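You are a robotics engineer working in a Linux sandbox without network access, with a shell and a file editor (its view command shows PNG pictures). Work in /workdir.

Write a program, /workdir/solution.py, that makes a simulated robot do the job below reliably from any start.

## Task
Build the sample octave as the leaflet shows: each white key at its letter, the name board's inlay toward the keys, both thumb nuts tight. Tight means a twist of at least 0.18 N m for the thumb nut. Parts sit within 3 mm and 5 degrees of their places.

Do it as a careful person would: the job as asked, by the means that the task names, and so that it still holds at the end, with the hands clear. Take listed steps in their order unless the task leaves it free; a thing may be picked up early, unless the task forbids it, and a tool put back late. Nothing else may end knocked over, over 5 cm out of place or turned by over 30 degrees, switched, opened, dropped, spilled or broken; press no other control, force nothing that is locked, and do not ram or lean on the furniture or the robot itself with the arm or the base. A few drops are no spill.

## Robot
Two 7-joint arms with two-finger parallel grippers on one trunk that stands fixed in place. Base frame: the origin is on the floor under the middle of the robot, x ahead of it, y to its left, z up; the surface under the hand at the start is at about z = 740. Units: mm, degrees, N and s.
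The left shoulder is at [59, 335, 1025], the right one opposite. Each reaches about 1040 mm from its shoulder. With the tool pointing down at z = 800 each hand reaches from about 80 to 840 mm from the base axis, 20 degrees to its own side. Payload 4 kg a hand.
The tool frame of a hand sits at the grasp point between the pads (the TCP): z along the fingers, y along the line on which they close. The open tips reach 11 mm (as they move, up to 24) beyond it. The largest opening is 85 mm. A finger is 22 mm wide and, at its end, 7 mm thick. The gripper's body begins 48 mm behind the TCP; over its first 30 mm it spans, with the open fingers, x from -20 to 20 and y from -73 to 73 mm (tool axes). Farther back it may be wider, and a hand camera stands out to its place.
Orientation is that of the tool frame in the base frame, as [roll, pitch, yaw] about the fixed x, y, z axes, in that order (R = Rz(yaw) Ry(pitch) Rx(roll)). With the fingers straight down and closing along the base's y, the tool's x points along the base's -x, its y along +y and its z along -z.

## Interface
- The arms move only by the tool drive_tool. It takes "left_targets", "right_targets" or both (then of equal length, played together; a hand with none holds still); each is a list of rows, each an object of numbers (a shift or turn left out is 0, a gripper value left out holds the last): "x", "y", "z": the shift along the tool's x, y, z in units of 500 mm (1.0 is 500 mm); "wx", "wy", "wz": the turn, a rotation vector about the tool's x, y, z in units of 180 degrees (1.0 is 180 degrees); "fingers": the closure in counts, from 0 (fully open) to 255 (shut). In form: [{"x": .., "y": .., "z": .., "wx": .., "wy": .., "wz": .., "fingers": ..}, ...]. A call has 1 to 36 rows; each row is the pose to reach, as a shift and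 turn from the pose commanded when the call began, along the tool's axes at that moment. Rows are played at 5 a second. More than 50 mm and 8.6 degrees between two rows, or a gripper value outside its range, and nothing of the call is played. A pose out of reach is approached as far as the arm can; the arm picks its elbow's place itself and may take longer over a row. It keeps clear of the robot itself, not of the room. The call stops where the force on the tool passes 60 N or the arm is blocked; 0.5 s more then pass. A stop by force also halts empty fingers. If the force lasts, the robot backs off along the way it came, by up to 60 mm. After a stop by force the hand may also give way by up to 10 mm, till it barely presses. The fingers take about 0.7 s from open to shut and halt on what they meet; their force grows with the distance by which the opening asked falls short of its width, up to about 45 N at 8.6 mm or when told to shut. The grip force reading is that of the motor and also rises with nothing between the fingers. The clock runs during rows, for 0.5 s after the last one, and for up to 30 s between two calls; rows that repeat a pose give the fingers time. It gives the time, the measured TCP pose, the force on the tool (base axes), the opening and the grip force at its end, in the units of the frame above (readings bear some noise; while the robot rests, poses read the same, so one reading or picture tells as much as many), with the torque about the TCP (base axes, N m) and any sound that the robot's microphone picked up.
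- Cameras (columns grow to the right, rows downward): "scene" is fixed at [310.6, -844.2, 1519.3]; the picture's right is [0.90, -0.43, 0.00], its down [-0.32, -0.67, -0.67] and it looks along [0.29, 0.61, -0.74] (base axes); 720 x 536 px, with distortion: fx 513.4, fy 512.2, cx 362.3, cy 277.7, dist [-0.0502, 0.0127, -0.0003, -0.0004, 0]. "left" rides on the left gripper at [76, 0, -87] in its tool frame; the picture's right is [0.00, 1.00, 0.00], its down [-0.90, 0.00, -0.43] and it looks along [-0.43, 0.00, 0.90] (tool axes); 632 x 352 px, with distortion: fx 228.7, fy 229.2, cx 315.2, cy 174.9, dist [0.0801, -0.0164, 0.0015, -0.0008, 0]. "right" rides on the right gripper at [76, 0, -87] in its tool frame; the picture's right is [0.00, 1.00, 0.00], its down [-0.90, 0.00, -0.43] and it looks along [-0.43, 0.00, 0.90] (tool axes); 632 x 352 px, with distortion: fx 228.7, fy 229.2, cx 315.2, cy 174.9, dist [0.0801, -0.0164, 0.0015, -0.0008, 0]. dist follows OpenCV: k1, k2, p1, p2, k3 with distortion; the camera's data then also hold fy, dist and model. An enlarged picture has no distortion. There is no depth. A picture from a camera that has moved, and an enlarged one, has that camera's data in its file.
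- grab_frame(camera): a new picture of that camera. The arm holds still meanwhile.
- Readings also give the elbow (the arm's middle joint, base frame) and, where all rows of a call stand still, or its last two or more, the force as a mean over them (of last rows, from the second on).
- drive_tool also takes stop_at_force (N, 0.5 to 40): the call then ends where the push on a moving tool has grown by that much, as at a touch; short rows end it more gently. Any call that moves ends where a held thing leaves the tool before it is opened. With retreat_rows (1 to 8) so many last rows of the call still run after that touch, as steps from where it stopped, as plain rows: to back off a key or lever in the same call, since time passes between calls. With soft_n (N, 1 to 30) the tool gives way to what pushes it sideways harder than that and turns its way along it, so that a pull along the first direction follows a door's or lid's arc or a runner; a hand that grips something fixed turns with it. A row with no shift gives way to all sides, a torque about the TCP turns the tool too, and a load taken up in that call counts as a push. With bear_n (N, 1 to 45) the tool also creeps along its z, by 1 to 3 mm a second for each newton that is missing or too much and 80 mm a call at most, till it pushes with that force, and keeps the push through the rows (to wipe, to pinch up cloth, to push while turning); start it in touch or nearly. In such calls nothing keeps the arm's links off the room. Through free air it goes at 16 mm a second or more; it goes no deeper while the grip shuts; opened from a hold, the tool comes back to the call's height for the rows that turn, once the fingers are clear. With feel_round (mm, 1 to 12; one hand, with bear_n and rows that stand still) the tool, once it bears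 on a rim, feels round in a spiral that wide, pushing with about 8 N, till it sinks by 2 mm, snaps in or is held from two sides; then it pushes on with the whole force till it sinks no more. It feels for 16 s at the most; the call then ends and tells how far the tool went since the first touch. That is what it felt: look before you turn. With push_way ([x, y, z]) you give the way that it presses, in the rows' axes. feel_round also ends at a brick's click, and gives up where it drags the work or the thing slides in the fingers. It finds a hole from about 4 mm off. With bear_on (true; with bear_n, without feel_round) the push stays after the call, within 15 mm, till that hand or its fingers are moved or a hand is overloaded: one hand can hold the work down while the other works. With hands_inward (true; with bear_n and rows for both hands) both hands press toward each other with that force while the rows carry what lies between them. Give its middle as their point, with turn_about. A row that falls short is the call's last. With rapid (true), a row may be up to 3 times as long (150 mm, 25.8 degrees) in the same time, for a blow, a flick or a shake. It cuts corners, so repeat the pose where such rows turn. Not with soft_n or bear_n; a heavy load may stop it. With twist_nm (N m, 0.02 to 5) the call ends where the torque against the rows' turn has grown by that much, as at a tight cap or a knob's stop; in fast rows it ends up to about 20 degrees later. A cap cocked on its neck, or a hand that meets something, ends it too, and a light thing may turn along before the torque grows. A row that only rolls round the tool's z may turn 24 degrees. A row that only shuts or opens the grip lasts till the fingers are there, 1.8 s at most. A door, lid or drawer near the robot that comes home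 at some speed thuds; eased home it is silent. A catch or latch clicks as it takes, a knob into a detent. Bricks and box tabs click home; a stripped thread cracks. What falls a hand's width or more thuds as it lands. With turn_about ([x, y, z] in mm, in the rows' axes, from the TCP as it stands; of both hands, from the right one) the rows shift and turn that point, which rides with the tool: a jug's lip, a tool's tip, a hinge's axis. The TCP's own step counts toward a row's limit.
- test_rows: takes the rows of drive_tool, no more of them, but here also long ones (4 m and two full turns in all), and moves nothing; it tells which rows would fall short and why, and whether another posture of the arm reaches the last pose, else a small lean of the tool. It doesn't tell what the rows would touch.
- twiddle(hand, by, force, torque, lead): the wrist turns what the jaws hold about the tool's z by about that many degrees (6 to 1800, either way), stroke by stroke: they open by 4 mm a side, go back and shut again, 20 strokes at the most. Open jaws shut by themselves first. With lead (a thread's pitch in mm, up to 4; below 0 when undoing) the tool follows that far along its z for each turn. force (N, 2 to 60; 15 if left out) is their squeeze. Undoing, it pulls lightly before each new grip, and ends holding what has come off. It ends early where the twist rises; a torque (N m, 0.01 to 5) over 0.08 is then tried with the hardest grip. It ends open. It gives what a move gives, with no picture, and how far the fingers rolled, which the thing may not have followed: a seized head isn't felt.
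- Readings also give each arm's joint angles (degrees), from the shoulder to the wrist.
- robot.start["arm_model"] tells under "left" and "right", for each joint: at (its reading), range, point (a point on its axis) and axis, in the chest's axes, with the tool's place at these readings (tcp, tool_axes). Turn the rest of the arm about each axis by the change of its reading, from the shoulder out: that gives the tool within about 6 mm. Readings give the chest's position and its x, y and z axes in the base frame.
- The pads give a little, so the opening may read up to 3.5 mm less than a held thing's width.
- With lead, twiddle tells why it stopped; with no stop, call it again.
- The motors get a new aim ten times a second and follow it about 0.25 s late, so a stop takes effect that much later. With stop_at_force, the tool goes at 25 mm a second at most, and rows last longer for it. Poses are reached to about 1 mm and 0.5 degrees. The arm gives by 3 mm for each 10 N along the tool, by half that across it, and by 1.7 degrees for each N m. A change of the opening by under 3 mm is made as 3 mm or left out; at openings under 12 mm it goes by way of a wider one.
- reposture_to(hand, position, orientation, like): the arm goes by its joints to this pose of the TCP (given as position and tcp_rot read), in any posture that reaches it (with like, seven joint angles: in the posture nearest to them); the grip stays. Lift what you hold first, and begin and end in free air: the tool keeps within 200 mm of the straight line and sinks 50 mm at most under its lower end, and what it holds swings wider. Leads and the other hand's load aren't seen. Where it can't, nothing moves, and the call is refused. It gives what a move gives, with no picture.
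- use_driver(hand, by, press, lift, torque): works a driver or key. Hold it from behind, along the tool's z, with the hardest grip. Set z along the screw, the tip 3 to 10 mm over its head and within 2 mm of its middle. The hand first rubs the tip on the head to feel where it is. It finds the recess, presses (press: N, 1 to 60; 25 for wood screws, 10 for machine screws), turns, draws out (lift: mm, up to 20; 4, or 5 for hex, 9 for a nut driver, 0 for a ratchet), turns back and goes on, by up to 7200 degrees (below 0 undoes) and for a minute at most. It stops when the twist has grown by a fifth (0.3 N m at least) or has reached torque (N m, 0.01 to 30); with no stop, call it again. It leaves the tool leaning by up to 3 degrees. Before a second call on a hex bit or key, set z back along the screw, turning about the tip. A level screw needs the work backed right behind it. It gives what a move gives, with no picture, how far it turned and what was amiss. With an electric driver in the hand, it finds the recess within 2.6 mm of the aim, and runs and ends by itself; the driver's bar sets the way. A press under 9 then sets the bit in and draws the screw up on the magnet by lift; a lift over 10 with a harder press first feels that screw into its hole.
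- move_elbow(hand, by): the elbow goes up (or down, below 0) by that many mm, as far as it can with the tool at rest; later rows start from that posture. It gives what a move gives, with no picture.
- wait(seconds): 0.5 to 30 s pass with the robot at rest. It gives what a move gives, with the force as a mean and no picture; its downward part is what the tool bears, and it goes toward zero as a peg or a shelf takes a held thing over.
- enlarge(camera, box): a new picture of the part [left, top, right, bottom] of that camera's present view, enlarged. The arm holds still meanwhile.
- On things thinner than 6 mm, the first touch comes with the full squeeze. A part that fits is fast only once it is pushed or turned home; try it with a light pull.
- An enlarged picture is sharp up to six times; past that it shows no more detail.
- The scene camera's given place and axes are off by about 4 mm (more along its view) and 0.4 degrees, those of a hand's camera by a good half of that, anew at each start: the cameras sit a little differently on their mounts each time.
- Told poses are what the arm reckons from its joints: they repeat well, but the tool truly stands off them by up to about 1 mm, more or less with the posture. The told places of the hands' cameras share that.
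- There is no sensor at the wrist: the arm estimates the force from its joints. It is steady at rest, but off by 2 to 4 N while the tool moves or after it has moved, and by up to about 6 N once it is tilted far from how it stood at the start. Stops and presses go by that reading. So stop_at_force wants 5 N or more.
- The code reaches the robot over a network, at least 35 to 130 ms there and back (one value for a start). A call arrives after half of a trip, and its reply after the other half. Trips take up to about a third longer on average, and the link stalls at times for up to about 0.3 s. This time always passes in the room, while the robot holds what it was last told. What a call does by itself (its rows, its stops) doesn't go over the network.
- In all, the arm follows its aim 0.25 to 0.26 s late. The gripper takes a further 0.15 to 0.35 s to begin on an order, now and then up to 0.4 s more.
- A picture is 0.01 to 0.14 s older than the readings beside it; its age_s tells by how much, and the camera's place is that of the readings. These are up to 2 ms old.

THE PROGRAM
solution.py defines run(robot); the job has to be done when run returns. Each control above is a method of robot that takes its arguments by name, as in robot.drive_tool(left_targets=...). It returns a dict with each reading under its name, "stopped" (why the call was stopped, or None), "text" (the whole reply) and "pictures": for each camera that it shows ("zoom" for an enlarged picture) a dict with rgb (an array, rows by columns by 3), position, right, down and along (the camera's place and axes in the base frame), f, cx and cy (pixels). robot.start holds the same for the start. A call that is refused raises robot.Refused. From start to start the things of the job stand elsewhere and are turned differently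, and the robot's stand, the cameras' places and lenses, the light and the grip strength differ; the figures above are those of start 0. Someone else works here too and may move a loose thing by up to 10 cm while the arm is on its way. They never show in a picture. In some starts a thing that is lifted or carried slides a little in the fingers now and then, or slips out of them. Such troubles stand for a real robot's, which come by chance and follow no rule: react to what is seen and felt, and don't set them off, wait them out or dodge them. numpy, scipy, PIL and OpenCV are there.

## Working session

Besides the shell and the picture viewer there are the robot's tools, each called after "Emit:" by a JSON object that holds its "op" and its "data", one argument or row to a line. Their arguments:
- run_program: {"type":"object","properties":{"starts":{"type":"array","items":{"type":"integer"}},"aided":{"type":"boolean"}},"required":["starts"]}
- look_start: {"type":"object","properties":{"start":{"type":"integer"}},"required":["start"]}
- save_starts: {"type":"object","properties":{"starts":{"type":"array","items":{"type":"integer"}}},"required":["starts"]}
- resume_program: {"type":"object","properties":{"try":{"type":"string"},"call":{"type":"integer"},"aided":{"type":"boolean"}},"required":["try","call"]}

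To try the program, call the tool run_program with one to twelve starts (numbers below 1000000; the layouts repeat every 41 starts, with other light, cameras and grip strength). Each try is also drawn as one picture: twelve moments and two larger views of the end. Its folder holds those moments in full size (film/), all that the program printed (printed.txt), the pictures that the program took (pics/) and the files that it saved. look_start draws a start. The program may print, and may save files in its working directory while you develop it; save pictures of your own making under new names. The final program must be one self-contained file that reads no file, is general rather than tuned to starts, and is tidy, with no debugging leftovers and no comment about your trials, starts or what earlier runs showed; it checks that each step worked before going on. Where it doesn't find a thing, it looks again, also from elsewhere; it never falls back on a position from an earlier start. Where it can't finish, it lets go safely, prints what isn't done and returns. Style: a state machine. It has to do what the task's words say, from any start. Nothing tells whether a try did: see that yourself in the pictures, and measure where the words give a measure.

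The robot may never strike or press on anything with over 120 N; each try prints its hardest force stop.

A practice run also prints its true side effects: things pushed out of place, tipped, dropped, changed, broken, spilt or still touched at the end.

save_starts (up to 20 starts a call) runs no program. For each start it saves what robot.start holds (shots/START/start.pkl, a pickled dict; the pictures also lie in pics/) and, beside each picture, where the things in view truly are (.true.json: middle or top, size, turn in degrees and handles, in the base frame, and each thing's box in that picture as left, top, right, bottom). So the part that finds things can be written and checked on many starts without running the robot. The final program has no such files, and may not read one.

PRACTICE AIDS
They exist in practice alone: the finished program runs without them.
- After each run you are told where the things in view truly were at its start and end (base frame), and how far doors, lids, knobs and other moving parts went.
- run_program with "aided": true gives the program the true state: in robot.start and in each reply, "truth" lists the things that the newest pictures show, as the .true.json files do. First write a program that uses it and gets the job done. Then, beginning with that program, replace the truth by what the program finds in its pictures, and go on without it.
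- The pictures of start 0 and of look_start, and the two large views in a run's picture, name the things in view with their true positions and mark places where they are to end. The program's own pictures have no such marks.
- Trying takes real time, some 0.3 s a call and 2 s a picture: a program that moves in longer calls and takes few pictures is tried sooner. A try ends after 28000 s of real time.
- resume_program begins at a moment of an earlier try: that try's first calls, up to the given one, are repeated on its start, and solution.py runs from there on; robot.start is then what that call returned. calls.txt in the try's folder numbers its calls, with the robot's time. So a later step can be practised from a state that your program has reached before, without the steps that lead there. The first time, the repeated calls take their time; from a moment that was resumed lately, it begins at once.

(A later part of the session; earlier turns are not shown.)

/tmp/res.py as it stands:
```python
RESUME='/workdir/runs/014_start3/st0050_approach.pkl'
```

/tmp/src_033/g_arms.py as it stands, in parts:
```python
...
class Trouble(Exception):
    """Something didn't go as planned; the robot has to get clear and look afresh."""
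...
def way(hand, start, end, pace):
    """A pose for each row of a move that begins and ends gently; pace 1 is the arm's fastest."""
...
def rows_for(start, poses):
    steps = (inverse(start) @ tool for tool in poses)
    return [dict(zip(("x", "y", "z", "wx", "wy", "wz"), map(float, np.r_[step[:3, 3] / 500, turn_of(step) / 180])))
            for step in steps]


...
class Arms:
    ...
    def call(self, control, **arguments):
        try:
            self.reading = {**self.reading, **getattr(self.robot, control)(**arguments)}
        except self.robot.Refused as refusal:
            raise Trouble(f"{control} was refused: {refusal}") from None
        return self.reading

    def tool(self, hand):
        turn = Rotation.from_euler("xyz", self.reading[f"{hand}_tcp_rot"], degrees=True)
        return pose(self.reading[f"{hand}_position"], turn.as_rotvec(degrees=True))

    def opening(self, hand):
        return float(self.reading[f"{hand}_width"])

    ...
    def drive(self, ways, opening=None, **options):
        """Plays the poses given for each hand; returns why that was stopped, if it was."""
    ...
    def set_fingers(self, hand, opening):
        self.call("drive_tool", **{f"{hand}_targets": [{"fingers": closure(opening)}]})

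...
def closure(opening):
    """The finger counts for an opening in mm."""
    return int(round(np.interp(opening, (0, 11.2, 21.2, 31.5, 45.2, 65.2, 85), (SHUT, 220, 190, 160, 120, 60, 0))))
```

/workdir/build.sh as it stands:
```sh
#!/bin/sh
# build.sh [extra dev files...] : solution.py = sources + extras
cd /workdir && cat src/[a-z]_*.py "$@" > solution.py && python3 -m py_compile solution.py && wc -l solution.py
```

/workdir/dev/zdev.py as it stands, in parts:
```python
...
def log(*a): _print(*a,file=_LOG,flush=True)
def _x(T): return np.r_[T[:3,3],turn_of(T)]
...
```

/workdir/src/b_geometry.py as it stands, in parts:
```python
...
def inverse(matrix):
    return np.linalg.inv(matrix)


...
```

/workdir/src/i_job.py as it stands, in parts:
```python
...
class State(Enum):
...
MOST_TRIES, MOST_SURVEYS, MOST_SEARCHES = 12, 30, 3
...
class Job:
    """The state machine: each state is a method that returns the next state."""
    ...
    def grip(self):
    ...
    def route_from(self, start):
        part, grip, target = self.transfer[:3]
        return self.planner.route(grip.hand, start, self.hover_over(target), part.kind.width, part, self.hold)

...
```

```bash
cd /workdir && cat src/f_bench.py src/g_arms.py
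```

```text
# ------------------------------------------------------------------------------------- bench

PLAIN_NATURAL = natural_shape()
BERTH = 40.0  # to either side of unknown things, whose thin parts may not show


class Bench:
    """What is known of the table: the frame with all that is built on it, and the loose things."""

    def __init__(self):
        self.frame = Part("frame", FRAME, frame_shape(), [])
        self.to_do = kit()
        self.built = []
        self.stand = None
        self.leaflets = []
        self.unseen = {}
        self.chart = None
        self.table = None
        self.room = None

    def loose(self):
        return [part for part in self.to_do if part.pose is not None]

    def bodies(self, *without):
        known = [self.frame, *self.loose(), self.stand, *self.leaflets, *self.unseen.values()]
        return [body for body in known if body is not None and body not in without]

    def boxes(self, *without):
        return np.vstack([body.boxes() for body in self.bodies(*without)])

    def has_room(self, body):
        """Whether the table lies under all of the body, free of unknown things."""
        low, high = body.shape.low.min(0), body.shape.high.max(0)
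        x, y = np.meshgrid(np.linspace(low[0], high[0], 9), np.linspace(low[1], high[1], 3))
        cells = Chart.cells(moved(body.pose, np.stack([x, y, 0 * x], -1))[..., :2])
        return bool(self.room[cells[..., 0], cells[..., 1]].all())

    def build_on(self, part, seat):
        self.to_do.remove(part)
        self.built.append((part, seat))
        self.frame.shape = Shape(self.frame.shape.solids + placed(part.shape, seat))

    def find_frame(self, views):
        self.chart = Chart(views)
        found = self.chart.find(self.frame.shape, 1, [], [] if self.frame.pose is None else [self.frame.pose])
        for body in found:
            self.frame.pose = body.pose
        return bool(found)

    def find_parts(self, troubled):
        """Finds anew all that is still to be built in; what doesn't show is left without a pose."""
        self.stand, self.leaflets, self.unseen = None, [], {}
        for part in self.loose():
            part.last, part.pose, part.propped = grounded(part.pose), None, False
            part.lay(0)
        finders = {NATURAL: self.find_naturals, BLOCK: self.find_blocks, BOARD: self.find_board}
        for kind in (NATURAL, SHARP, RAIL, BLOCK, SLIP, BOARD, NUT):
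            parts = [part for part in self.to_do if part.kind is kind]
            if parts:
                finders.get(kind, self.find_alike)(parts, [part.last for part in parts if part.last is not None])
        for part in self.loose():
            if part.turn == 90 and part.lies[0].kind in (RAIL, BOARD) and felt_side(part, self.chart.views) < 0:
                part.pose = part.pose @ upright(0, 0, 0, 180)
        self.leaflets, room = self.chart.leaflets(), self.chart.room()
        self.table = room if self.table is None else self.table
        self.room = cv2.erode(room, np.ones((1, 2 * int(BERTH / Chart.CELL) + 1), np.uint8))
        self.find_strays(troubled)
        self.chart = None

    def find_strays(self, troubled):
        """Looks on top of other things for the troubled part, and for those that have gone from sight.

        These count as being where they were as long as they are unseen.
        """
        self.unseen = {part: Body(part.shape, part.last) for part in self.to_do
                       if part.pose is None and part.last is not None}
        for part in [troubled] * (troubled in self.to_do) + [part for part in self.unseen if part is not troubled]:
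            search = Search(part.lies[0].shape, part.last, self.chart.views,
                            self.bodies(part, self.unseen.get(part)), self.table)
            score, where = search.best()
            rival = 0 if part.pose is None else search.scores((part.pose @ part.own)[None])[0]
            if score > max(LEAST_STRAY_SCORE, rival + 0.12):
                part.lay_as(where)
                self.unseen.pop(part, None)

    def find_alike(self, parts, earlier, shape=None, suit=None, either_way=False):
        """Finds parts of one kind, fallen ones too after the first survey.

        `suit` tells for an upright body how well it suits each of the parts.
        """
        shape = shape or parts[0].shape
        turns = {lie.shape: turn for turn, lie in lies(parts[0].kind, shape).items()}
        fallen = [] if self.room is None else list(turns)[1:]
        found = self.chart.find(shape, len(parts), self.bodies(), earlier, either_way, fallen)
        scores = np.zeros((len(found), len(parts)))
        for row, body in zip(scores, found):
            row -= [0 if part.last is None else np.linalg.norm((body.pose - part.last)[:3, 3]) / 2000 for part in parts]
            row += suit(body) if suit and body.shape is shape else 0
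        for row, column in zip(*linear_sum_assignment(-scores)):
            parts[column].lay(turns[found[row].shape])
            parts[column].pose = found[row].pose

    def find_naturals(self, parts, earlier):
        columns = [LETTERS.index(part.name[-1]) for part in parts]
        self.find_alike(parts, earlier, PLAIN_NATURAL, lambda body: letter_scores(body, self.chart.views)[columns])

    def find_blocks(self, parts, earlier):
        """The blocks differ only in the side of their grooves, which face the keys."""
        inward = -np.sign([part.seats[0][1, 3] for part in parts])
        self.find_alike(parts, earlier, suit=lambda body: groove_side(body, self.chart.views) * inward, either_way=True)

    def find_board(self, parts, earlier):
        """The name board is in its stand or on the table; its inlay tells its front."""
        board, stand = parts[0], stand_shape()
        in_stand = Shape(stand.solids + placed(board.shape, upright(0, 0, STAND_FLOOR)))
        for body in self.chart.find(in_stand, 1, self.bodies(), earlier):
            self.stand, board.pose = Body(stand, body.pose), raised(body.pose, STAND_FLOOR)
        if board.pose is None:
            self.find_alike(parts, earlier)
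            self.stand = next(iter(self.chart.find(stand, 1, self.bodies())), None)
        if board.pose is not None and not board.turn and inlay_side(board, self.chart.views, self.bodies()) < 0:
            board.pose = board.pose @ upright(0, 0, 0, 180)

    def reread(self, key, view):
        """Whether a close view shows another key's letter on it; the two then trade their places."""
        scores = dict(zip(LETTERS, letter_scores(key, [view])))
        best = max(scores, key=scores.get)
        for other in self.to_do:
            if other.name == f"key {best}" and scores[best] > scores[key.name[-1]] + 0.15:
                key.pose, other.pose = other.pose, key.pose
                key.lay(other.turn)
                other.lay(0)
                return True
        return False


# -------------------------------------------------------------------------------------- arms

UPPER_ARM, FOREARM, WRIST = 421.0, 314.0, 310.0
LONGEST_SPAN = 724.0
CAMERA_PLACE = np.array([76.0, 0.0, -87.0])
CAMERA_AIM = unit(np.array([-0.32, 0.0, 0.95]))
WHOLE_VIEW, FAR_VIEW = (0, 0, 632, 352), (136, 20, 496, 220)
SHUT = 255


class Trouble(Exception):
    """Something didn't go as planned; the robot has to get clear and look afresh."""


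def attitude(yaw, tilt=0.0, roll=0.0):
    """Fingers down and the camera towards `yaw`; with a tilt the fingers point that way, too."""
    return pose(turn=(0, 0, yaw)) @ pose(turn=(roll, 0, 0)) @ pose(turn=(0, -tilt, 0)) @ np.diag([1.0, -1, -1, 1])


def shoulder_to_wrist(hand, tool):
    return tool[:3, 3] - WRIST * tool[:3, 2] - (59, 335 * SIDE[hand], 1025)


def heading(hand, tool):
    """The yaw of the tool, counted within the range of the wrist, and its angle to the arm."""
    arm = shoulder_to_wrist(hand, tool)
    bearing = np.degrees(np.arctan2(arm[1], arm[0]))
    twist = wrapped(np.degrees(np.arctan2(tool[0, 1], -tool[1, 1])) - bearing)
    return bearing + twist, twist


def reaches(hand, tool):
    """Whether the arm gets there with its elbow up and its wrist neither straight nor wound up."""
    arm = shoulder_to_wrist(hand, tool)
    span = np.linalg.norm(arm)
    if not 300 < span < LONGEST_SPAN - 6 or arm[0] < 60 or abs(heading(hand, tool)[1]) > 152:
        return False
    forearm = np.arcsin(arm[2] / span) - np.arccos((span ** 2 + FOREARM ** 2 - UPPER_ARM ** 2) / (2 * span * FOREARM))
    fingers = np.arctan2(tool[2, 2], tool[:2, 2] @ unit(arm[:2]))
    return 4 < np.degrees(forearm - fingers) < 108


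def span_of(hand, tool):
    return np.linalg.norm(shoulder_to_wrist(hand, tool))


def drawn_in(hand, tool, span=LONGEST_SPAN):
    """The pose, drawn in towards the shoulder if an arm of that span is too short for it."""
    arm = shoulder_to_wrist(hand, tool)
    excess = np.linalg.norm(arm[:2]) - np.sqrt(max(span ** 2 - arm[2] ** 2, 0))
    return pose(-excess * unit(arm * (1, 1, 0))) @ tool if excess > 0 else tool


def lifted(hand, tool, height):
    return drawn_in(hand, raised(tool, height)) if height > 0 else tool


def between(hand, start, end, shares):
    """Poses on the straightest way within reach, turning about the vertical the way that the wrist can."""
    yaws = [heading(hand, tool)[0] for tool in (start, end)]
    leans = [pose(turn=(0, 0, -yaw)) @ tool for yaw, tool in zip(yaws, (start, end))]
    change = turn_of(inverse(leans[0]) @ leans[1])
    span = max(LONGEST_SPAN, span_of(hand, start), span_of(hand, end))
    poses = []
    for share in shares:
        tool = pose(turn=(0, 0, yaws[0] + share * (yaws[1] - yaws[0]))) @ leans[0] @ pose(turn=share * change)
        tool[:3, 3] = start[:3, 3] + share * (end[:3, 3] - start[:3, 3])
        poses.append(drawn_in(hand, tool, span))
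    return poses


def way(hand, start, end, pace):
    """A pose for each row of a move that begins and ends gently; pace 1 is the arm's fastest."""
    samples = between(hand, start, end, np.linspace(0, 1, 17))
    steps = [inverse(a) @ b for a, b in zip(samples, samples[1:])]
    longest = max(max(np.linalg.norm(step[:3, 3]) / 47, np.linalg.norm(turn_of(step)) / 8) for step in steps)
    rows = len(steps) * longest / pace
    if rows <= 1:
        return [end]
    speeds = np.r_[0.5, np.ones(int(np.ceil(rows)) - 1), 0.5]
    return between(hand, start, end, np.cumsum(speeds) / speeds.sum())


def rows_for(start, poses):
    steps = (inverse(start) @ tool for tool in poses)
    return [dict(zip(("x", "y", "z", "wx", "wy", "wz"), map(float, np.r_[step[:3, 3] / 500, turn_of(step) / 180])))
            for step in steps]


def viewpoint(hand, target, distance, yaw=0.0, roll=0.0):
    """A pose within reach from which the hand's camera looks down at the target, or None."""
    for tilt in (18, 8, 28, -2, 38, -12, 48):
        tool = attitude(yaw, tilt, roll)
        tool[:3, 3] = target - tool[:3, :3] @ (CAMERA_PLACE + distance * CAMERA_AIM)
        if reaches(hand, tool):
            return tool
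    return None


def rest_pose(hand):
    return pose((470, 520 * SIDE[hand], 1030)) @ attitude(0, 10)


class Arms:
    """The robot's controls, in poses."""

    def __init__(self, robot):
        self.robot, self.reading = robot, robot.start
        self.cameras = {hand: Camera() for hand in HANDS}

    def call(self, control, **arguments):
        try:
            self.reading = {**self.reading, **getattr(self.robot, control)(**arguments)}
        except self.robot.Refused as refusal:
            raise Trouble(f"{control} was refused: {refusal}") from None
        return self.reading

    def tool(self, hand):
        turn = Rotation.from_euler("xyz", self.reading[f"{hand}_tcp_rot"], degrees=True)
        return pose(self.reading[f"{hand}_position"], turn.as_rotvec(degrees=True))

    def opening(self, hand):
        return float(self.reading[f"{hand}_width"])

    def unfold(self, hand):
        """Brings the arm to rest in its working posture, elbow up and camera on the far side."""
        self.call("reposture_to", hand=hand, position=rest_pose(hand)[:3, 3].tolist(), orientation=[180, -10, 0],
                  like=[-27 * SIDE[hand], 10, 0, 105, 0, 55, 0])

    def wound_up(self, hand):
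        """Whether the arm has drifted from its working posture."""
        angles = self.reading[f"{hand}_joint angles"]
        return angles[1] < 0 or abs(angles[2]) > 45

    def drive(self, ways, opening=None, **options):
        """Plays the poses given for each hand; returns why that was stopped, if it was."""
        length = max(map(len, ways.values())) + 1
        ways = {hand: poses + poses[-1:] * (length - len(poses)) for hand, poses in ways.items()}
        for chunk in np.array_split(np.arange(length), 1 + length // 23):
            targets = {f"{hand}_targets": rows_for(self.tool(hand), [poses[k] for k in chunk])
                       for hand, poses in ways.items()}
            if opening is not None:
                for rows in targets.values():
                    rows[0]["fingers"] = closure(opening)
            if self.call("drive_tool", **targets, **options)["stopped"]:
                return self.reading["stopped"]
        return None

    def travel(self, routes, pace=1.0, opening=None):
        """Takes each hand through its waypoints in free air."""
        ways = {}
        for hand, route in routes.items():
            stops = [self.tool(hand), *route]
            ways[hand] = [tool for a, b in zip(stops, stops[1:]) for tool in way(hand, a, b, pace)]
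        stopped = self.drive(ways, opening)
        if stopped:
            raise Trouble(stopped)
        for hand, route in routes.items():
            miss = inverse(self.tool(hand)) @ route[-1]
            if np.linalg.norm(miss[:3, 3]) > 12 or np.linalg.norm(turn_of(miss)) > 4:
                raise Trouble(f"the {hand} arm fell short")

    def move(self, hand, *route, pace=1.0, opening=None):
        self.travel({hand: route}, pace, opening)

    def feel(self, hand, target, force):
        """Moves slowly until the target or a touch; returns how far above the target it ends."""
        self.drive({hand: way(hand, self.tool(hand), target, 0.12)}, stop_at_force=force)
        return self.tool(hand)[2, 3] - target[2, 3]

    def set_fingers(self, hand, opening):
        self.call("drive_tool", **{f"{hand}_targets": [{"fingers": closure(opening)}]})

    def look(self, hand, window=WHOLE_VIEW):
        picture = self.call("enlarge", camera=hand, box=list(window))["pictures"]["zoom"]
        return View(picture, self.cameras[hand], Body(hand_shape(round(self.opening(hand))), self.tool(hand)))


def closure(opening):
    """The finger counts for an opening in mm."""
    return int(round(np.interp(opening, (0, 11.2, 21.2, 31.5, 45.2, 65.2, 85), (SHUT, 220, 190, 160, 120, 60, 0))))
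```

```bash
cd /workdir && cat src/h_plan.py
```

```text
# ---------------------------------------------------------------------------------- planning

HOVER, SAG, UNKNOWN_HEIGHT = 62.0, 10.0, 85.0
MEETING, BACK_OFF = (540, 0, 950), 80.0
TILTS = (0, 8, -8, 16, -16, 24, -24, 32, -32, 40, -40, 48, 56)

# tool: the pose of the TCP in the part's axes. seat: the target in the frame's axes, or None
# for a place on the table. release: how far above the target the fingers have to let go.
# drawn: whether the part slides there on the table. onward: for a fallen part, whose target is
# in the air, the transfer from there to the table, in the axes of its better lie.
Grip = namedtuple("Grip", "hand tool opening cost")
Transfer = namedtuple("Transfer", "part grip target seat release drawn onward", defaults=(None, 0, False, None))


def hand_boxes(tool, opening):
    return Body(hand_shape(round(opening)), tool).boxes()


@lru_cache(maxsize=None)
def grips(kind, shape, spots=None):
    """Every grip that a part offers, the surest first."""
    axes = upright(NATURAL_PIN + 8.85, 0, 0, 90) if kind is FRAME else np.eye(4)
    own, found = Body(shape, np.eye(4)).boxes(), []
    for (rank, x), (shallow, (level, most_tilt)) in itertools.product(enumerate(spots or kind.spots), enumerate(kind.levels)):
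        top = shape.top(moved(axes, (x, 0, 0))[:2])
        for yaw, tilt in itertools.product(range(0, 360, 45 if shape.is_round else 180), TILTS):
            corner = 10 * np.clip(tilt / 24, -1, 1)
            tool = axes @ pose((x, 0, level)) @ attitude(yaw, tilt) @ pose((corner, 0, -fingertip(kind.width)))
            if abs(tilt) <= most_tilt and top > level + 6.5 and clearance(hand_boxes(tool, 85), own) > 0:
                end_hidden = kind in (RAIL, BLOCK, SLIP, BOARD) and (x > 0) != (yaw == 0)
                cost = 3 * rank + abs(tilt) / 3 + (tilt < 0) + 2 * shallow + 9 * end_hidden
                found += [Grip(hand, tool, kind.width + spare, cost + extra)
                          for hand in HANDS for spare, extra in ((14, 0), (8, 2), (5, 7))]
    return sorted(found, key=lambda grip: grip.cost)


def in_reach(grip, where):
    return all(reaches(grip.hand, raised(where @ grip.tool, height)) for height in (0, HOVER + 15))


def strain(grip, where):
    """How awkward the grip is for its arm, as a cost."""
    tool = where @ grip.tool
    return span_of(grip.hand, tool) / 150 + abs(heading(grip.hand, tool)[1]) / 40


def can_grip(grip, where, obstacles):
    """Whether the hand can come down on the part at that pose with its fingers open."""
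    return (in_reach(grip, where)
            and all(clearance(hand_boxes(where @ raised(grip.tool, height), grip.opening), obstacles) > 1.5
                    for height in (2, 25, 50))
            and lowest(hand_shape(round(grip.opening)), where @ grip.tool) > TABLE - 2)


def release_height(part, grip, target, obstacles):
    """How far above its seat the part must be let go for the fingers to stay clear, or None."""
    if not in_reach(grip, target) or part.kind is NUT and abs(grip.tool[2, 2]) < 0.999:
        return None
    for height in (0, 3, 6, 9.2, 10.5):
        boxes = hand_boxes(raised(target @ grip.tool, height + part.kind.give), part.kind.width + 2)
        if clearance(boxes, obstacles) > 0.5:
            return height
    return None


def backed_off(tool):
    return tool @ pose((0, 0, -BACK_OFF))


def tumbles(nut, grip):
    """The ways for one hand to turn a fallen nut by leaning over: its target, and the grip from then on."""
    for spin in range(0, 360, 45):
        tool = nut.better_lie().own @ upright(0, 0, 0, spin) @ inverse(nut.own) @ grip.tool
        if abs(tool[2, 1]) < 0.01 and tool[2, 2] < -0.55 and lowest(hand_shape(nut.kind.width), tool) > 0.5:
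            yield raised(nut.pose, HOVER), grip._replace(tool=tool)


def hand_overs(part, grip):
    """The ways to turn a long fallen part by handing it over: its target, and the other hand's grip."""
    better = part.better_lie()

    def can_meet(hand, tool):
        return tool[2, 2] < -0.3 and reaches(hand, tool) and reaches(hand, backed_off(tool))

    for pitch, yaw in itertools.product((0, 15, -15, 30, -30), (0, 180)):
        turned = (pose(MEETING, (0, pitch, 0)) @ pose(turn=(45 * SIDE[grip.hand], 0, 0))
                  @ upright(0, 0, 0, yaw) @ pose(-better.shape.middle))
        target = turned @ better.own @ inverse(part.own)
        if grip.tool[2, 2] > -0.9 or not can_meet(grip.hand, target @ grip.tool):
            continue
        first = hand_boxes(target @ grip.tool, grip.opening)
        for second in grips(better.kind, better.shape):
            tool = turned @ second.tool
            if (second.hand != grip.hand and second.cost < 20 and can_meet(second.hand, tool)
                    and clearance(hand_boxes(tool, second.opening), first) > 8):
                yield target, second


def quarter_turn(part, grip):
    """The best way to turn a fallen part towards upright from this grip, or None."""
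    return next((tumbles if part.is_nut else hand_overs)(part, grip), None)


class Planner:
    """Finds the next transfer that brings a part nearer to its seat."""

    def __init__(self, bench):
        self.bench = bench

    def picks(self, part, *without):
        obstacles = self.bench.boxes(part, *without)
        return [grip for grip in grips(part.kind, part.shape) if can_grip(grip, part.pose, obstacles)]

    def fittings(self, part, choice):
        """The transfers onto the frame that these grips allow, the best first."""
        obstacles, rated = self.bench.boxes(part), []
        for grip, seat in itertools.product(choice, part.seats):
            target = self.bench.frame.pose @ seat
            release = release_height(part, grip, target, obstacles)
            if release is not None:
                turn = heading(grip.hand, target @ grip.tool)[0] - heading(grip.hand, part.pose @ grip.tool)[0]
                cost = grip.cost + release / 2 + abs(turn) / 60 + strain(grip, part.pose) + strain(grip, target)
                rated.append((cost, Transfer(part, grip, target, seat, release)))
        return [transfer for _, transfer in sorted(rated, key=lambda item: item[0])]

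    def free_places(self, body, yaws, obstacles):
        """Places on the table with room for the body, the nearest first."""
        berth = 20 + body.shape.high[:, 2].max() / 3
        places = [upright(x, y, TABLE, yaw) for x in range(260, 760, 40) for y in range(-720, 721, 40) for yaw in yaws]
        for place in sorted(places, key=lambda place: np.linalg.norm((place - body.pose)[:3, 3])):
            there = Body(body.shape, place)
            if self.bench.has_room(there) and clearance(there.boxes(), obstacles, 60) > berth:
                yield place

    def set_down(self, part, choice, yaws, suits=None, turned=None):
        """A transfer of the part, or of its `turned` body, with one of these grips to a place that suits."""
        obstacles = self.bench.boxes(part)
        for place in self.free_places(turned or part, yaws, obstacles):
            grip = next((grip for grip in choice if can_grip(grip, place, obstacles)), None)
            if grip is not None and (suits is None or suits(place)):
                return Transfer(part, grip, place)
        return None

    def next_transfer(self, part):
        choice = self.picks(part)
        if not choice:
            return self.make_way(part) or self.draw_out(part)
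        if part.propped:
            return self.set_down(part, choice[:90], yaw_of(part.pose) + np.array([0, 90, -90, 45, -45]))
        if part.turn:
            return self.righting(part, choice)
        direct = self.fittings(part, choice)
        if direct and direct[0].grip.cost < 14:
            return direct[0]
        sure = [grip for grip in grips(part.kind, part.shape) if grip.cost < 8]
        wanted = [transfer.grip for transfer in self.fittings(part, sure)]
        return self.by_way_of_table(part, choice, wanted) or (direct[0] if direct else None)

    def righting(self, part, choice):
        """Turns a fallen part a quarter turn towards upright, or first takes it where that can be done."""
        choice = sorted(choice, key=lambda grip: grip.cost + strain(grip, part.pose))
        for grip in itertools.islice((grip for grip in choice if quarter_turn(part, grip)), 6):
            target, second = quarter_turn(part, grip)
            yaws = yaw_of(target @ grip.tool) - yaw_of(second.tool) + np.array([0, 45, -45, 90, -90])
            onward = self.set_down(part, [second], yaws, turned=Body(part.better_lie().shape, target))
            if onward:
                return Transfer(part, grip, target, onward=onward)
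        wanted = (grip for grip in grips(part.kind, part.shape) if quarter_turn(part, grip))
        return self.by_way_of_table(part, choice, wanted)

    def by_way_of_table(self, part, choice, wanted):
        """Sets the part down where it can be taken anew with one of the grips that are wanted."""
        obstacles, wanted = self.bench.boxes(part), list(itertools.islice(wanted, 60))
        own, final = yaw_of(part.pose), yaw_of(self.bench.frame.pose @ part.seats[0])
        return self.set_down(part, choice[:90], (own, final, final + 90, final - 90, final + 180),
                             lambda place: any(can_grip(grip, place, obstacles) for grip in wanted))

    def make_way(self, part):
        """Moves aside the loose part that keeps the hand from this one, or else one of its huddle."""
        others = [other for other in self.bench.loose() if other is not part]
        others.sort(key=lambda other: clearance(other.boxes(), part.boxes(), 150))
        huddle = [other for other in others if clearance(other.boxes(), part.boxes(), 150) < 80]
        for movers in [[other] for other in others[:4]] + [huddle]:
            for wanted in self.picks(part, *movers)[:1]:
                needed = hand_boxes(part.pose @ wanted.tool, wanted.opening)
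                transfer = next(filter(None, (self.aside(other, needed) for other in movers)), None)
                if transfer:
                    return transfer
        return None

    def draw_out(self, part):
        """Slides a part that can't be lifted where it lies: by an end, or askew if it is too far out."""
        others, everything = self.bench.boxes(part, self.bench.stand), self.bench.boxes()
        least_gap = min(3, clearance(part.boxes(), others) - 1)
        plain = grips(part.kind, part.shape)
        ends, tips = (grips(part.kind, part.shape, tuple(part.shape.middle[0] + (part.shape.size[0] / 2 - inset) * side
                                                         for side in (-1, 1))) for inset in (22, -2))
        for skew, grip in itertools.chain(itertools.product([0], plain + ends + tips),
                                          itertools.product((15, -15, 25, -25, 35, -35, 45, -45), plain + ends)):
            swing = pose(grip.tool[:3, 3]) @ upright(0, 0, 0, skew) @ pose(-grip.tool[:3, 3])
            askew = grip._replace(tool=swing @ grip.tool, opening=85 if skew else grip.opening + 12)
            if not can_grip(askew, part.pose, everything):
                continue
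            inward = -unit(shoulder_to_wrist(grip.hand, part.pose @ askew.tool) * (1, 1, 0))
            for direction in (inward, np.sign(grip.tool[0, 3]) * part.pose[:3, 0]):
                for distance in range(0, 250, 25):
                    target = pose(distance * direction) @ part.pose @ swing
                    stages = [Body(part.shape, stage).boxes() for stage in (target, target @ swing)]
                    if clearance(np.vstack(stages), others) < least_gap or not in_reach(askew, target @ inverse(swing)):
                        break
                    if any(can_grip(second, target, others) for second in plain if second.cost < 16):
                        return Transfer(part, askew, target, drawn=True)
        return None

    def aside(self, part, needed):
        """A transfer that takes the part well clear of the boxes that are needed."""
        own = yaw_of(part.pose)
        return self.set_down(part, self.picks(part)[:90], (own, own + 90, own - 90),
                             lambda place: clearance(Body(part.shape, place).boxes(), needed, 30) > 25)

    def frame_transfer(self):
        """Draws the frame near enough for upright hands to reach all over it; None if it is."""
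        frame = self.bench.frame
        nuts = [part.pose[1, 3] - frame.pose[1, 3] for part in self.bench.loose() if part.kind is NUT]
        turner = "left" if sum(nuts) > 0 else "right"
        needs = [(turner, (POST_X, side * FLANK_Y, 125)) for side in (1, -1) if nuts]
        needs += [(hand, (NATURAL_PIN - 20, -75 * SIDE[hand], 125)) for hand in HANDS]
        for distance in range(0, 300, 10):
            if all(span_of(hand, pose(moved(frame.pose, point) - (distance, 0, 0)) @ attitude(0)) < 692
                   for hand, point in needs):
                break
        if distance < 30:
            return None
        obstacles, options = self.bench.boxes(frame, *self.bench.leaflets), []
        for aside in sorted(range(-40, 41, 8), key=abs):
            sweep_boxes = np.vstack([Body(frame.shape, pose((-distance * k / 8, aside * k / 8, 0)) @ frame.pose).boxes()[:1]
                                     for k in range(1, 9)])
            options.append((clearance(sweep_boxes, obstacles), pose((-distance, aside, 0)) @ frame.pose, sweep_boxes))
        gap, target, sweep_boxes = max(options, key=lambda option: option[0])
        if gap < 2:
            return self.aside(min(self.bench.loose(), key=lambda part: clearance(part.boxes(), sweep_boxes)), sweep_boxes)
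        choice = [grip for grip in self.picks(frame) if in_reach(grip, target)]
        if not choice:
            return None
        return Transfer(frame, min(choice, key=lambda grip: grip.cost + abs(heading(
            grip.hand, target @ grip.tool)[1]) / 40), target, drawn=True)

    def route(self, hand, start, end, opening, part=None, hold=None):
        """Waypoints up and across, no higher than the hand and what it holds need."""
        obstacles = self.bench.boxes(part)
        shares = np.linspace(0, 1, 4 + int(np.linalg.norm(end[:3, 3] - start[:3, 3]) / 25
                                           + abs(heading(hand, end)[0] - heading(hand, start)[0]) / 6))
        for level in np.arange(min(start[2, 3], end[2, 3]), TABLE + 330, 12):
            above = [lifted(hand, tool, max(level - tool[2, 3], 0)) for tool in (start, end)]
            tools = between(hand, *above, shares)
            loads = [Body(part.shape, raised(tool @ inverse(hold), -SAG)) for tool in tools if part is not None]
            boxes = [hand_boxes(tool, opening) for tool in tools] + [load.boxes() for load in loads]
            if clearance(np.vstack(boxes), obstacles) > 5.5 and all(
                    load.pose[2, 3] > TABLE + UNKNOWN_HEIGHT or self.bench.has_room(load) for load in loads):
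                return above
        raise Trouble("there is no free way")
```

```bash
cd /workdir && cat src/d_vision.py
```

```text
# ------------------------------------------------------------------------------------ vision

SHOWS_WELL = 0.45
BLACK, BRASS, BROWN = (PAINTS.index(paint) for paint in ("black", "brass", "brown"))
PADS_FROM_CAMERA = (0, 29, 115)
CAMERA_SLACK = (0.01, 0.01, 0.01, 0.03, 0.03, 0.03)


class Camera:
    """What has been learnt of a hand camera: its pose on the tool and its colour gain."""

    def __init__(self):
        self.mount = None
        self.gain = np.ones(3)


class View:
    """A picture without distortion, with its camera and the hand that bears it and shows in it."""

    def __init__(self, picture, camera, hand):
        self.image = cv2.GaussianBlur(np.ascontiguousarray(picture["rgb"], np.uint8), (0, 0), 0.7)
        self.camera, self.hand, self.tool = camera, hand, hand.pose
        self.focal = float(picture["f"])
        self.centre = np.array([picture["cx"], picture["cy"]], float)
        if camera.mount is None:
            axes = Rotation.from_matrix(np.transpose([picture["right"], picture["down"], picture["along"]]))
            camera.mount = inverse(self.tool) @ pose(picture["position"], axes.as_rotvec(degrees=True))

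    @property
    def pose(self):
        return self.tool @ self.camera.mount

    def project(self, points):
        local = moved(inverse(self.pose), points)
        return self.centre + self.focal * local[..., :2] / np.maximum(local[..., 2:], 1e-3)

    def rays(self, pixels):
        local = np.concatenate([(pixels - self.centre) / self.focal, np.ones((len(pixels), 1))], 1)
        return unit(local @ self.pose[:3, :3].T)

    def shows(self, pixels, border=3):
        return ((pixels > border) & (pixels < np.array(self.image.shape[1::-1]) - 1 - border)).all(-1)

    def colours(self, pixels):
        """The colours, freed of the camera's cast, at an array of rows by columns of pixels."""
        spots = np.clip(pixels, -9, 9999).astype(np.float32)
        found = cv2.remap(self.image, spots, None, cv2.INTER_LINEAR, borderMode=cv2.BORDER_REPLICATE)
        return found / self.camera.gain.astype(np.float32)

    def cast(self, bodies, rays):
        """For each ray the distance to what it should meet, its paint and its colour.

        Black lacquer mirrors the table when it is seen at a glancing angle.
        """
        origin = self.pose[:3, 3]
        distance = (TABLE - origin[2]) / np.minimum(rays[:, 2], -1e-6)
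        paint, normal = np.full(len(rays), PAINTS.index("table")), np.tile([0.0, 0, 1], (len(rays), 1))
        for body in (*bodies, self.hand):
            axes = body.pose[:3, :3]
            far, its_paint, its_normal = body.shape.cast(moved(inverse(body.pose), origin), rays @ axes)
            nearer = far < distance
            distance[nearer], paint[nearer] = far[nearer], its_paint[nearer]
            normal[nearer] = its_normal[nearer] @ axes.T
        colour = np.array(list(COLOURS.values()))[paint] * (0.4 + 0.6 * np.clip(normal[:, 2:], 0, 1))
        gloss = (paint == BLACK) * (1 - abs((rays * normal).sum(1))) ** 3
        return distance, paint, colour + gloss[:, None] * (COLOURS["table"] - colour)


class Outline:
    """The stations of a body's edges that a view should show, and the colour step across each."""

    def __init__(self, body, view, scene):
        self.body, self.view = body, view
        stations, eye = body.shape.stations, view.pose[:3, 3]
        sight = moved(inverse(body.pose), eye) - stations[:, 0]
        front = np.einsum("nfk,nk->nf", stations[:, 2:], sight) > 0
        crease = (stations[:, 2] * stations[:, 3]).sum(1) < 0.7
        usable = (front[:, 0] != front[:, 1]) | (front.all(1) & crease)
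        self.index = np.flatnonzero(usable & view.shows(view.project(moved(body.pose, stations[:, 0])), 5))
        points, pixels, across = self.locate()
        rays = view.rays(np.vstack([pixels, pixels - 1.2 * across, pixels + 1.2 * across]))
        others = [other for other in scene if other is not body]
        distance, paint, colour = (np.split(values, 3) for values in view.cast([body, *others], rays))
        step = colour[2] - colour[1]
        keep = ((distance[0] > np.linalg.norm(points - eye, axis=1) - 0.7)
                & (paint[1] > 0) & (paint[2] > 0) & (np.linalg.norm(step, axis=1) > 50))
        self.index, self.step, self.level = self.index[keep], step[keep], (colour[1] + colour[2]).sum(1)[keep]
        self.glossy = ((paint[1] != paint[2]) & np.isin(paint[1:], (BLACK, BRASS)).any(0))[keep]

    def locate(self):
        """The stations in the room and in the picture, and a pace across each edge.

        The pace is a pixel, or more from so near that the errors of the model would show.
        """
        stations = self.body.shape.stations[self.index]
        points = moved(self.body.pose, stations[:, 0])
        pixels = self.view.project(points)
        along = unit(self.view.project(moved(self.body.pose, stations[:, 0] + 0.1 * stations[:, 1])) - pixels)
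        pace = np.hypot(1, 0.5 * self.view.focal / np.linalg.norm(points - self.view.pose[:3, 3], axis=1))
        return points, pixels, along[:, ::-1] * (1, -1) * pace[:, None]

    def rise(self, before, after, which):
        """The share of its step that each station shows, in a shadow too; gloss may show any colour."""
        step, light = self.step[which], np.clip((before + after).sum(2) / self.level[which], 0.6, 1)
        share = np.einsum("pnk,nk->pn", after - before, step) / (step ** 2).sum(1) / light
        contrast = np.linalg.norm(np.log((after + 20) / (before + 20)), axis=2) / 1.8
        return np.where(self.glossy[which], np.maximum(share, contrast), share)

    def match(self, radius):
        """How many paces across each edge the picture shows its step, and how surely."""
        _, pixels, across = self.locate()
        shifts = np.arange(-radius - 1.5, radius + 1.6, 0.5)
        line, along = pixels + shifts[:, None, None] * across, across[:, ::-1] * (1, -1)
        profile = sum(self.view.colours(line + k * along) for k in (-1, 0, 1)) / 3
        rise = self.rise(profile[:-4], profile[4:], slice(None)).T
        before, here, after, shifts = rise[:, :-2], rise[:, 1:-1], rise[:, 2:], shifts[3:-3]
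        peaks = np.where((here >= before) & (here > after), np.clip(here, 0, 0.7), 0)
        best = (np.arange(len(pixels)), (peaks * np.exp(-(shifts / radius) ** 2)).argmax(1))
        bend = np.minimum(before[best] - 2 * here[best] + after[best], -1e-6)
        offset = shifts[best[1]] + np.clip(0.25 * (before[best] - after[best]) / bend, -0.25, 0.25)
        return offset, np.clip(peaks[best] / 0.25 - 0.4, 0, 1)

    def support(self, poses):
        """For each of many poses of the body, the sum of the steps shown at its stations."""
        every = slice(None, None, 1 + len(self.index) // 250)
        margin, stations = 2.1 * self.locate()[2][every], self.body.shape.stations[self.index[every], 0]
        pixels = self.view.project(stations @ poses[:, :3, :3].transpose(0, 2, 1) + poses[:, None, :3, 3])
        rise = self.rise(self.view.colours(pixels - margin), self.view.colours(pixels + margin), every)
        return np.clip(rise, -0.2, 0.6).sum(1) * every.step

    def slopes(self, frame):
        """How the stations move across their edges with a small motion in the axes of `frame`."""
        points, _, across = self.locate()
        camera, across = self.view.pose, across / (across ** 2).sum(1, keepdims=True)
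        local = moved(inverse(camera), points)
        inward = -(across * local[:, :2]).sum(1, keepdims=True) / local[:, 2:]
        gradient = np.hstack([across, inward]) * self.view.focal / local[:, 2:]
        gradient = gradient @ camera[:3, :3].T @ frame[:3, :3]
        return np.hstack([gradient, np.radians(np.cross(moved(inverse(frame), points), gradient))])


def outlines(bodies, views, scene):
    found = (Outline(body, view, scene) for body in bodies for view in views)
    return [outline for outline in found if len(outline.index) > 3]


def motions(grid, pivot):
    """A matrix for each row of a shift and a rotation vector about the pivot."""
    matrices = np.tile(np.eye(4), (len(grid), 1, 1))
    matrices[:, :3, :3] = Rotation.from_rotvec(grid[:, 3:], degrees=True).as_matrix()
    matrices[:, :3, 3] = grid[:, :3] + pivot - matrices[:, :3, :3] @ np.asarray(pivot, float)
    return matrices


def pose_grid(where, ranges, pivot=(0, 0, 0)):
    """Motions in a body's axes, and the poses that they give. Ranges: (extent, step) by freedom."""
    axes = [np.arange(-extent, extent + step / 2, step) for extent, step in
            (ranges.get(freedom, (0, 1)) for freedom in range(6))]
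    grid = np.array(list(itertools.product(*axes)), float)
    return grid, where @ motions(grid, pivot)


def sweep(body, views, scene, ranges, pivot=(0, 0, 0)):
    """Moves the body to the pose of a grid that shows best."""
    seen = outlines([body], views, scene)
    if seen:
        poses = pose_grid(body.pose, ranges, pivot)[1]
        body.pose = poses[sum(outline.support(poses) for outline in seen).argmax()]


def fit(bodies, views, scene, slack, radii=(5, 3, 2, 2), pivot=(0, 0, 0), cameras=()):
    """Fits the poses of bodies, and the mounts of `cameras`, to the edges in the views.

    `slack` tells how far a pose may be expected to change along and about the body's own axes.
    Returns the share of the expected edges that show, lengthwise or crosswise, whichever is less.
    """
    owners = [*bodies, *cameras]
    stiffness = 1 / np.concatenate([slack] * len(bodies) + [CAMERA_SLACK] * len(cameras)) ** 2
    change, hinge, pads = np.zeros(len(stiffness)), pose(pivot), pose(PADS_FROM_CAMERA)
    for number, radius in enumerate(radii):
        if number % 2 == 0:
            seen = outlines(bodies, views, scene)
        if not seen:
            return 0.0
        rows, offsets, trust = [], [], []
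        for outline in seen:
            slopes = np.zeros((len(outline.index), len(owners), 6))
            slopes[:, owners.index(outline.body)] = outline.slopes(outline.body.pose @ hinge)
            if outline.view.camera in cameras:
                slopes[:, owners.index(outline.view.camera)] = -outline.slopes(outline.view.pose @ pads)
            offset, sure = outline.match(radius)
            rows.append(slopes.reshape(len(slopes), -1))
            offsets.append(offset)
            trust.append(sure)
        rows, offsets, trust = np.vstack(rows), np.concatenate(offsets), np.concatenate(trust)
        step = np.zeros(len(change))
        for scale in (radius, radius / 2, radius / 3, radius / 3):
            weight = trust / (1 + ((offsets - rows @ step) / scale) ** 2)
            step = np.linalg.solve(rows.T @ (weight[:, None] * rows) + np.diag(stiffness),
                                   rows.T @ (weight * offsets) - stiffness * change)
        change += step
        for owner, motion in zip(owners, step.reshape(-1, 2, 3)):
            if owner in cameras:
                owner.mount = owner.mount @ pads @ pose(*motion) @ inverse(pads)
            else:
                owner.pose = owner.pose @ hinge @ pose(*motion) @ inverse(hinge)
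    shown = trust / (1 + ((offsets - rows @ step) / 1.5) ** 6)
    lengthwise = np.concatenate([abs(one.body.shape.stations[one.index, 1, 0]) > 0.7 for one in seen])
    return float(min(shown.mean(), *((shown[part].sum() + 2) / (part.sum() + 2) for part in (lengthwise, ~lengthwise))))


def align_camera(view):
    """Shifts the camera's mount until the finger pads show where they are, if they show well."""
    pads = view.hand
    sweep(pads, [view], [], {0: (8, 1), 1: (6, 1), 2: (9, 1)})
    if fit([pads], [view], [], (4, 4, 4, 0.01, 0.01, 0.01)) < SHOWS_WELL:
        return False
    view.camera.mount = inverse(pads.pose) @ view.pose
    return True


def edge_field(image):
    """The direction of the edge at each pixel, as a doubled angle that fades with it, and its power."""
    level = np.log(np.float32(image) + 25)
    right, down = (cv2.Sobel(level, cv2.CV_32F, *order, scale=1 / 8) for order in ((1, 0), (0, 1)))
    power = (right ** 2 + down ** 2).sum(2)
    field = np.dstack([(right ** 2 - down ** 2).sum(2), 2 * (right * down).sum(2)])
    return field / (power + 0.08 ** 2)[..., None], power


class Likeness:
    """The edges that show on a part just gripped; they tell later how it has slid in the fingers."""

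    def __init__(self, body, view, width):
        self.hold = inverse(body.pose) @ view.tool
        self.pinch = upright(*moved(self.hold, (0, 0, fingertip(width) - 5)), yaw_of(self.hold))
        field, power = edge_field(view.image)
        crests = [power >= cv2.dilate(power, np.ones(size)) for size in ((1, 3), (3, 1))]
        crests[0][::2] = False
        strong = np.where(field[..., 0] > 0, *crests) & (np.linalg.norm(field, axis=2) > 0.4)
        pixels, eye = np.argwhere(strong)[:, ::-1], view.pose[:3, 3]

        def around(thing, margin):
            """What the rays through and round the pixels meet on a body."""
            return map(np.array, zip(*(
                thing.shape.cast(moved(inverse(thing.pose), eye), view.rays(pixels + shift) @ thing.pose[:3, :3])
                for shift in margin * np.array([(0, 0), (1, 0), (-1, 0), (0, 1), (0, -1)]))))

        distance, to_hand = next(around(body, 2)).min(0), next(around(view.hand, 4)).min(0)
        _, paints, normals = around(body, 4)
        highlight = (paints == BLACK).all(0) & (normals == normals[0]).all((0, 2))
        on = view.shows(pixels) & ~highlight & (distance + 40 < np.minimum(to_hand, 400))
        self.points = moved(inverse(body.pose @ self.pinch), eye + view.rays(pixels[on]) * distance[on, None])
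        self.directions = unit(field[pixels[on, 1], pixels[on, 0]])
        crosswise = self.directions[:, 0] < 0
        self.weights = np.where(crosswise, 0.65 / max(crosswise.sum(), 1), 0.35 / max((~crosswise).sum(), 1))

    def shown(self, view, field, poses):
        """For each of many poses of the pinch, the share of its edges that the view shows."""
        pixels = view.project(self.points @ poses[:, :3, :3].transpose(0, 2, 1) + poses[:, None, :3, 3])
        found = cv2.remap(field, np.float32(pixels), None, cv2.INTER_LINEAR)
        return np.clip(np.einsum("pnk,nk->pn", found, self.directions), 0, 1) @ self.weights

    def find(self, view):
        """The hold that suits the view best; no slide, or one straight down, is the likelier."""
        field, slide = edge_field(view.image)[0], np.zeros(6)
        best = view.tool @ inverse(self.hold) @ self.pinch
        for ranges in ({0: (16, 1), 2: (18, 1.5), 4: (20, 2)}, {0: (1, 0.25), 2: (1.5, 0.5), 4: (2, 0.5)}):
            grid, poses = pose_grid(best, ranges)
            shown = np.concatenate([self.shown(view, field, some) for some in np.array_split(poses, 20)])
            doubt = np.sqrt(abs(slide + grid)) @ (0.06, 0, 0.02, 0, 0.06, 0) + 0.03 * np.maximum(slide + grid, 0)[:, 2]
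            choice = (shown - doubt).argmax()
            best, slide = poses[choice], slide + grid[choice]
        return self.pinch @ inverse(best) @ view.tool, shown[choice]
```

```bash
cd /workdir && grep -h "^cwd" runs/03*/log.txt | head -3; ls runs | tail -15; df -h /workdir | tail -1; du -sh runs; cat dev/brief.sh dev/ed.py res.sh; grep -h SLIP runs/033*/log.txt
```

```text
cwd /workdir/runs/030_start82
cwd /workdir/runs/030_start83
cwd /workdir/runs/030_start84
032_start89
032_start90
032_start91
032_start92
032_start93
033_start20
033_start21
033_start22
033_start23
033_start24
033_start25
033_start26
033_start27
033_start28
033_start29
/dev/vda        252G  8.8G   73G  11% /
7.1G	runs
#!/bin/sh
awk '/^==/{printf "%s\n", substr($0,1,220)} /TROUBLE/{print "   " prev; print} /shown/{print} {prev=$0}' $1/log.txt | sed 's/  */ /g; s/\[ /[/g; s/ \]/]/g; s/\([0-9][0-9]\)\.[0-9]*/\1/g; s/\(\.[0-9]\)[0-9]/\1/g; s/ z \[0. 0. -1.\]//; s/ cpu.*//; s/ flip False//' | cut -c1-${2:-130}
def sub(p,old,new):
    s=open(p).read(); assert s.count(old)==1,(p,old,s.count(old)); open(p,'w').write(s.replace(old,new))
def between(p,a,b,new):
    s=open(p).read(); i=s.index(a); j=s.index(b,i) if b else len(s); open(p,'w').write(s[:i]+new+s[j:])
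G,P,V,C,B,A,L,J=('/workdir/src/'+n+'.py' for n in('b_geometry','c_parts','d_vision','e_chart','f_bench','g_arms','h_plan','i_job')); Z='/workdir/dev/zdev.py'
S='/workdir/src/e_strays.py'
#!/bin/sh
# res.sh runs/NNN_startS/stCCCC_state.pkl : dev build that resumes there
echo "RESUME='/workdir/$1'" > /tmp/res.py; cd /workdir; shift; ./build.sh /tmp/res.py dev/zdev.py "$@"
   SLIP sharp 3 at [-0.01 -0.9  20.61]
   SLIP sharp 3 at [-0.13  0.21 20.34]
   SLIP left thumb nut at [-0.11  0.45 20.03]
   SLIP left thumb nut at [ -2.     0.02 104.13]
   SLIP left thumb nut at [ 0.68 -1.17 20.65]
   SLIP right thumb nut at [ 1.03 -7.32 20.65]
   SLIP key B at [ -0.72  -0.18 104.29]
   SLIP sharp 4 at [-111.03 -174.97  103.54]
   SLIP key slip at [-140.41 -221.79  127.61]
   SLIP sharp 2 at [ 0.27  0.25 20.94]
   SLIP left thumb nut at [-29.65 110.94 108.63]
   SLIP key D at [ -0.45  -0.38 105.49]
   SLIP sharp 1 at [-0.6  -0.42 88.74]
   SLIP key B at [-1.18  0.24 97.49]
   SLIP sharp 4 at [ 1.22 -0.15 20.34]
   SLIP key E at [-69.09 234.88 103.49]
   SLIP stop rail at [ 0.27 -0.44 20.72]
   SLIP left thumb nut at [ -0.25  -0.06 104.93]
```

```bash
cd /workdir && cat > dev/fall2.py <<'EOF'

import os
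_S=int(''.join(c for c in os.getcwd().split('start')[-1] if c.isdigit()) or 0)
_rng=np.random.default_rng(_S); _dropped=set()
_EARLY=_S%2==0
_DROP=['key C','key D','key E','sharp 1','sharp 2'] if _EARLY else ['key B','sharp 5','stop rail','left thumb nut','bass key block','key slip','name board']
_carry=Job.carry
def _carry2(self):
    t=self.transfer
    if t.part.name in _DROP and t.part.name not in _dropped and t.seat is not None:
        _dropped.add(t.part.name); hand=t.grip.hand
        stops=[self.arms.tool(hand),*self.route_from(self.arms.tool(hand))]
        poses=[x for b in stops[1:3] for x in way(hand,stops[stops.index(b)-1] if False else stops[[id(s) for s in stops].index(id(b))-1],b,0.7)]
        k=max(int(len(poses)*_rng.uniform(.35,.95))-2,0); poses=poses[:k+4]
        if k>14: self.arms.drive({hand:poses[:k-8]}); poses=poses[k-8:]; k=8
        rows=rows_for(self.arms.tool(hand),poses+poses[-1:]); rows[k]['fingers']=closure(t.part.kind.width+12)
        r=self.arms.call('drive_tool',**{hand+'_targets':rows})
        self.arms.set_fingers(hand,0)
        log('   DROP',t.part.name,'at',_x(self.arms.tool(hand)@inverse(self.hold)).round(),'frame',_x(self.bench.frame.pose).round(),'w',self.arms.opening(hand))
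        cv2.imwrite(f"drop_{t.part.name.replace(' ','_')}.png",self.arms.call('enlarge',camera='scene',box=[180,60,720,400])['pictures']['zoom']['rgb'][:,:,::-1])
        raise Trouble('dropped for the test')
    return _carry(self)
Job.carry=_carry2
_choose=Job.choose
def _choose2(self):
    b=self.bench
    if _EARLY and len(b.built)>=5: return State.FINISH
    r=_choose(self)
    return r
Job.choose=_choose2
MOST_SEARCHES=2; MOST_TRIES=7; MOST_SURVEYS=16
EOF
./build.sh dev/zdev.py dev/fall2.py && python3 -c "import solution"
```

```text
2241 solution.py
```

```bash
cd /workdir && rm -f log.txt
```

```text
(no output)
```

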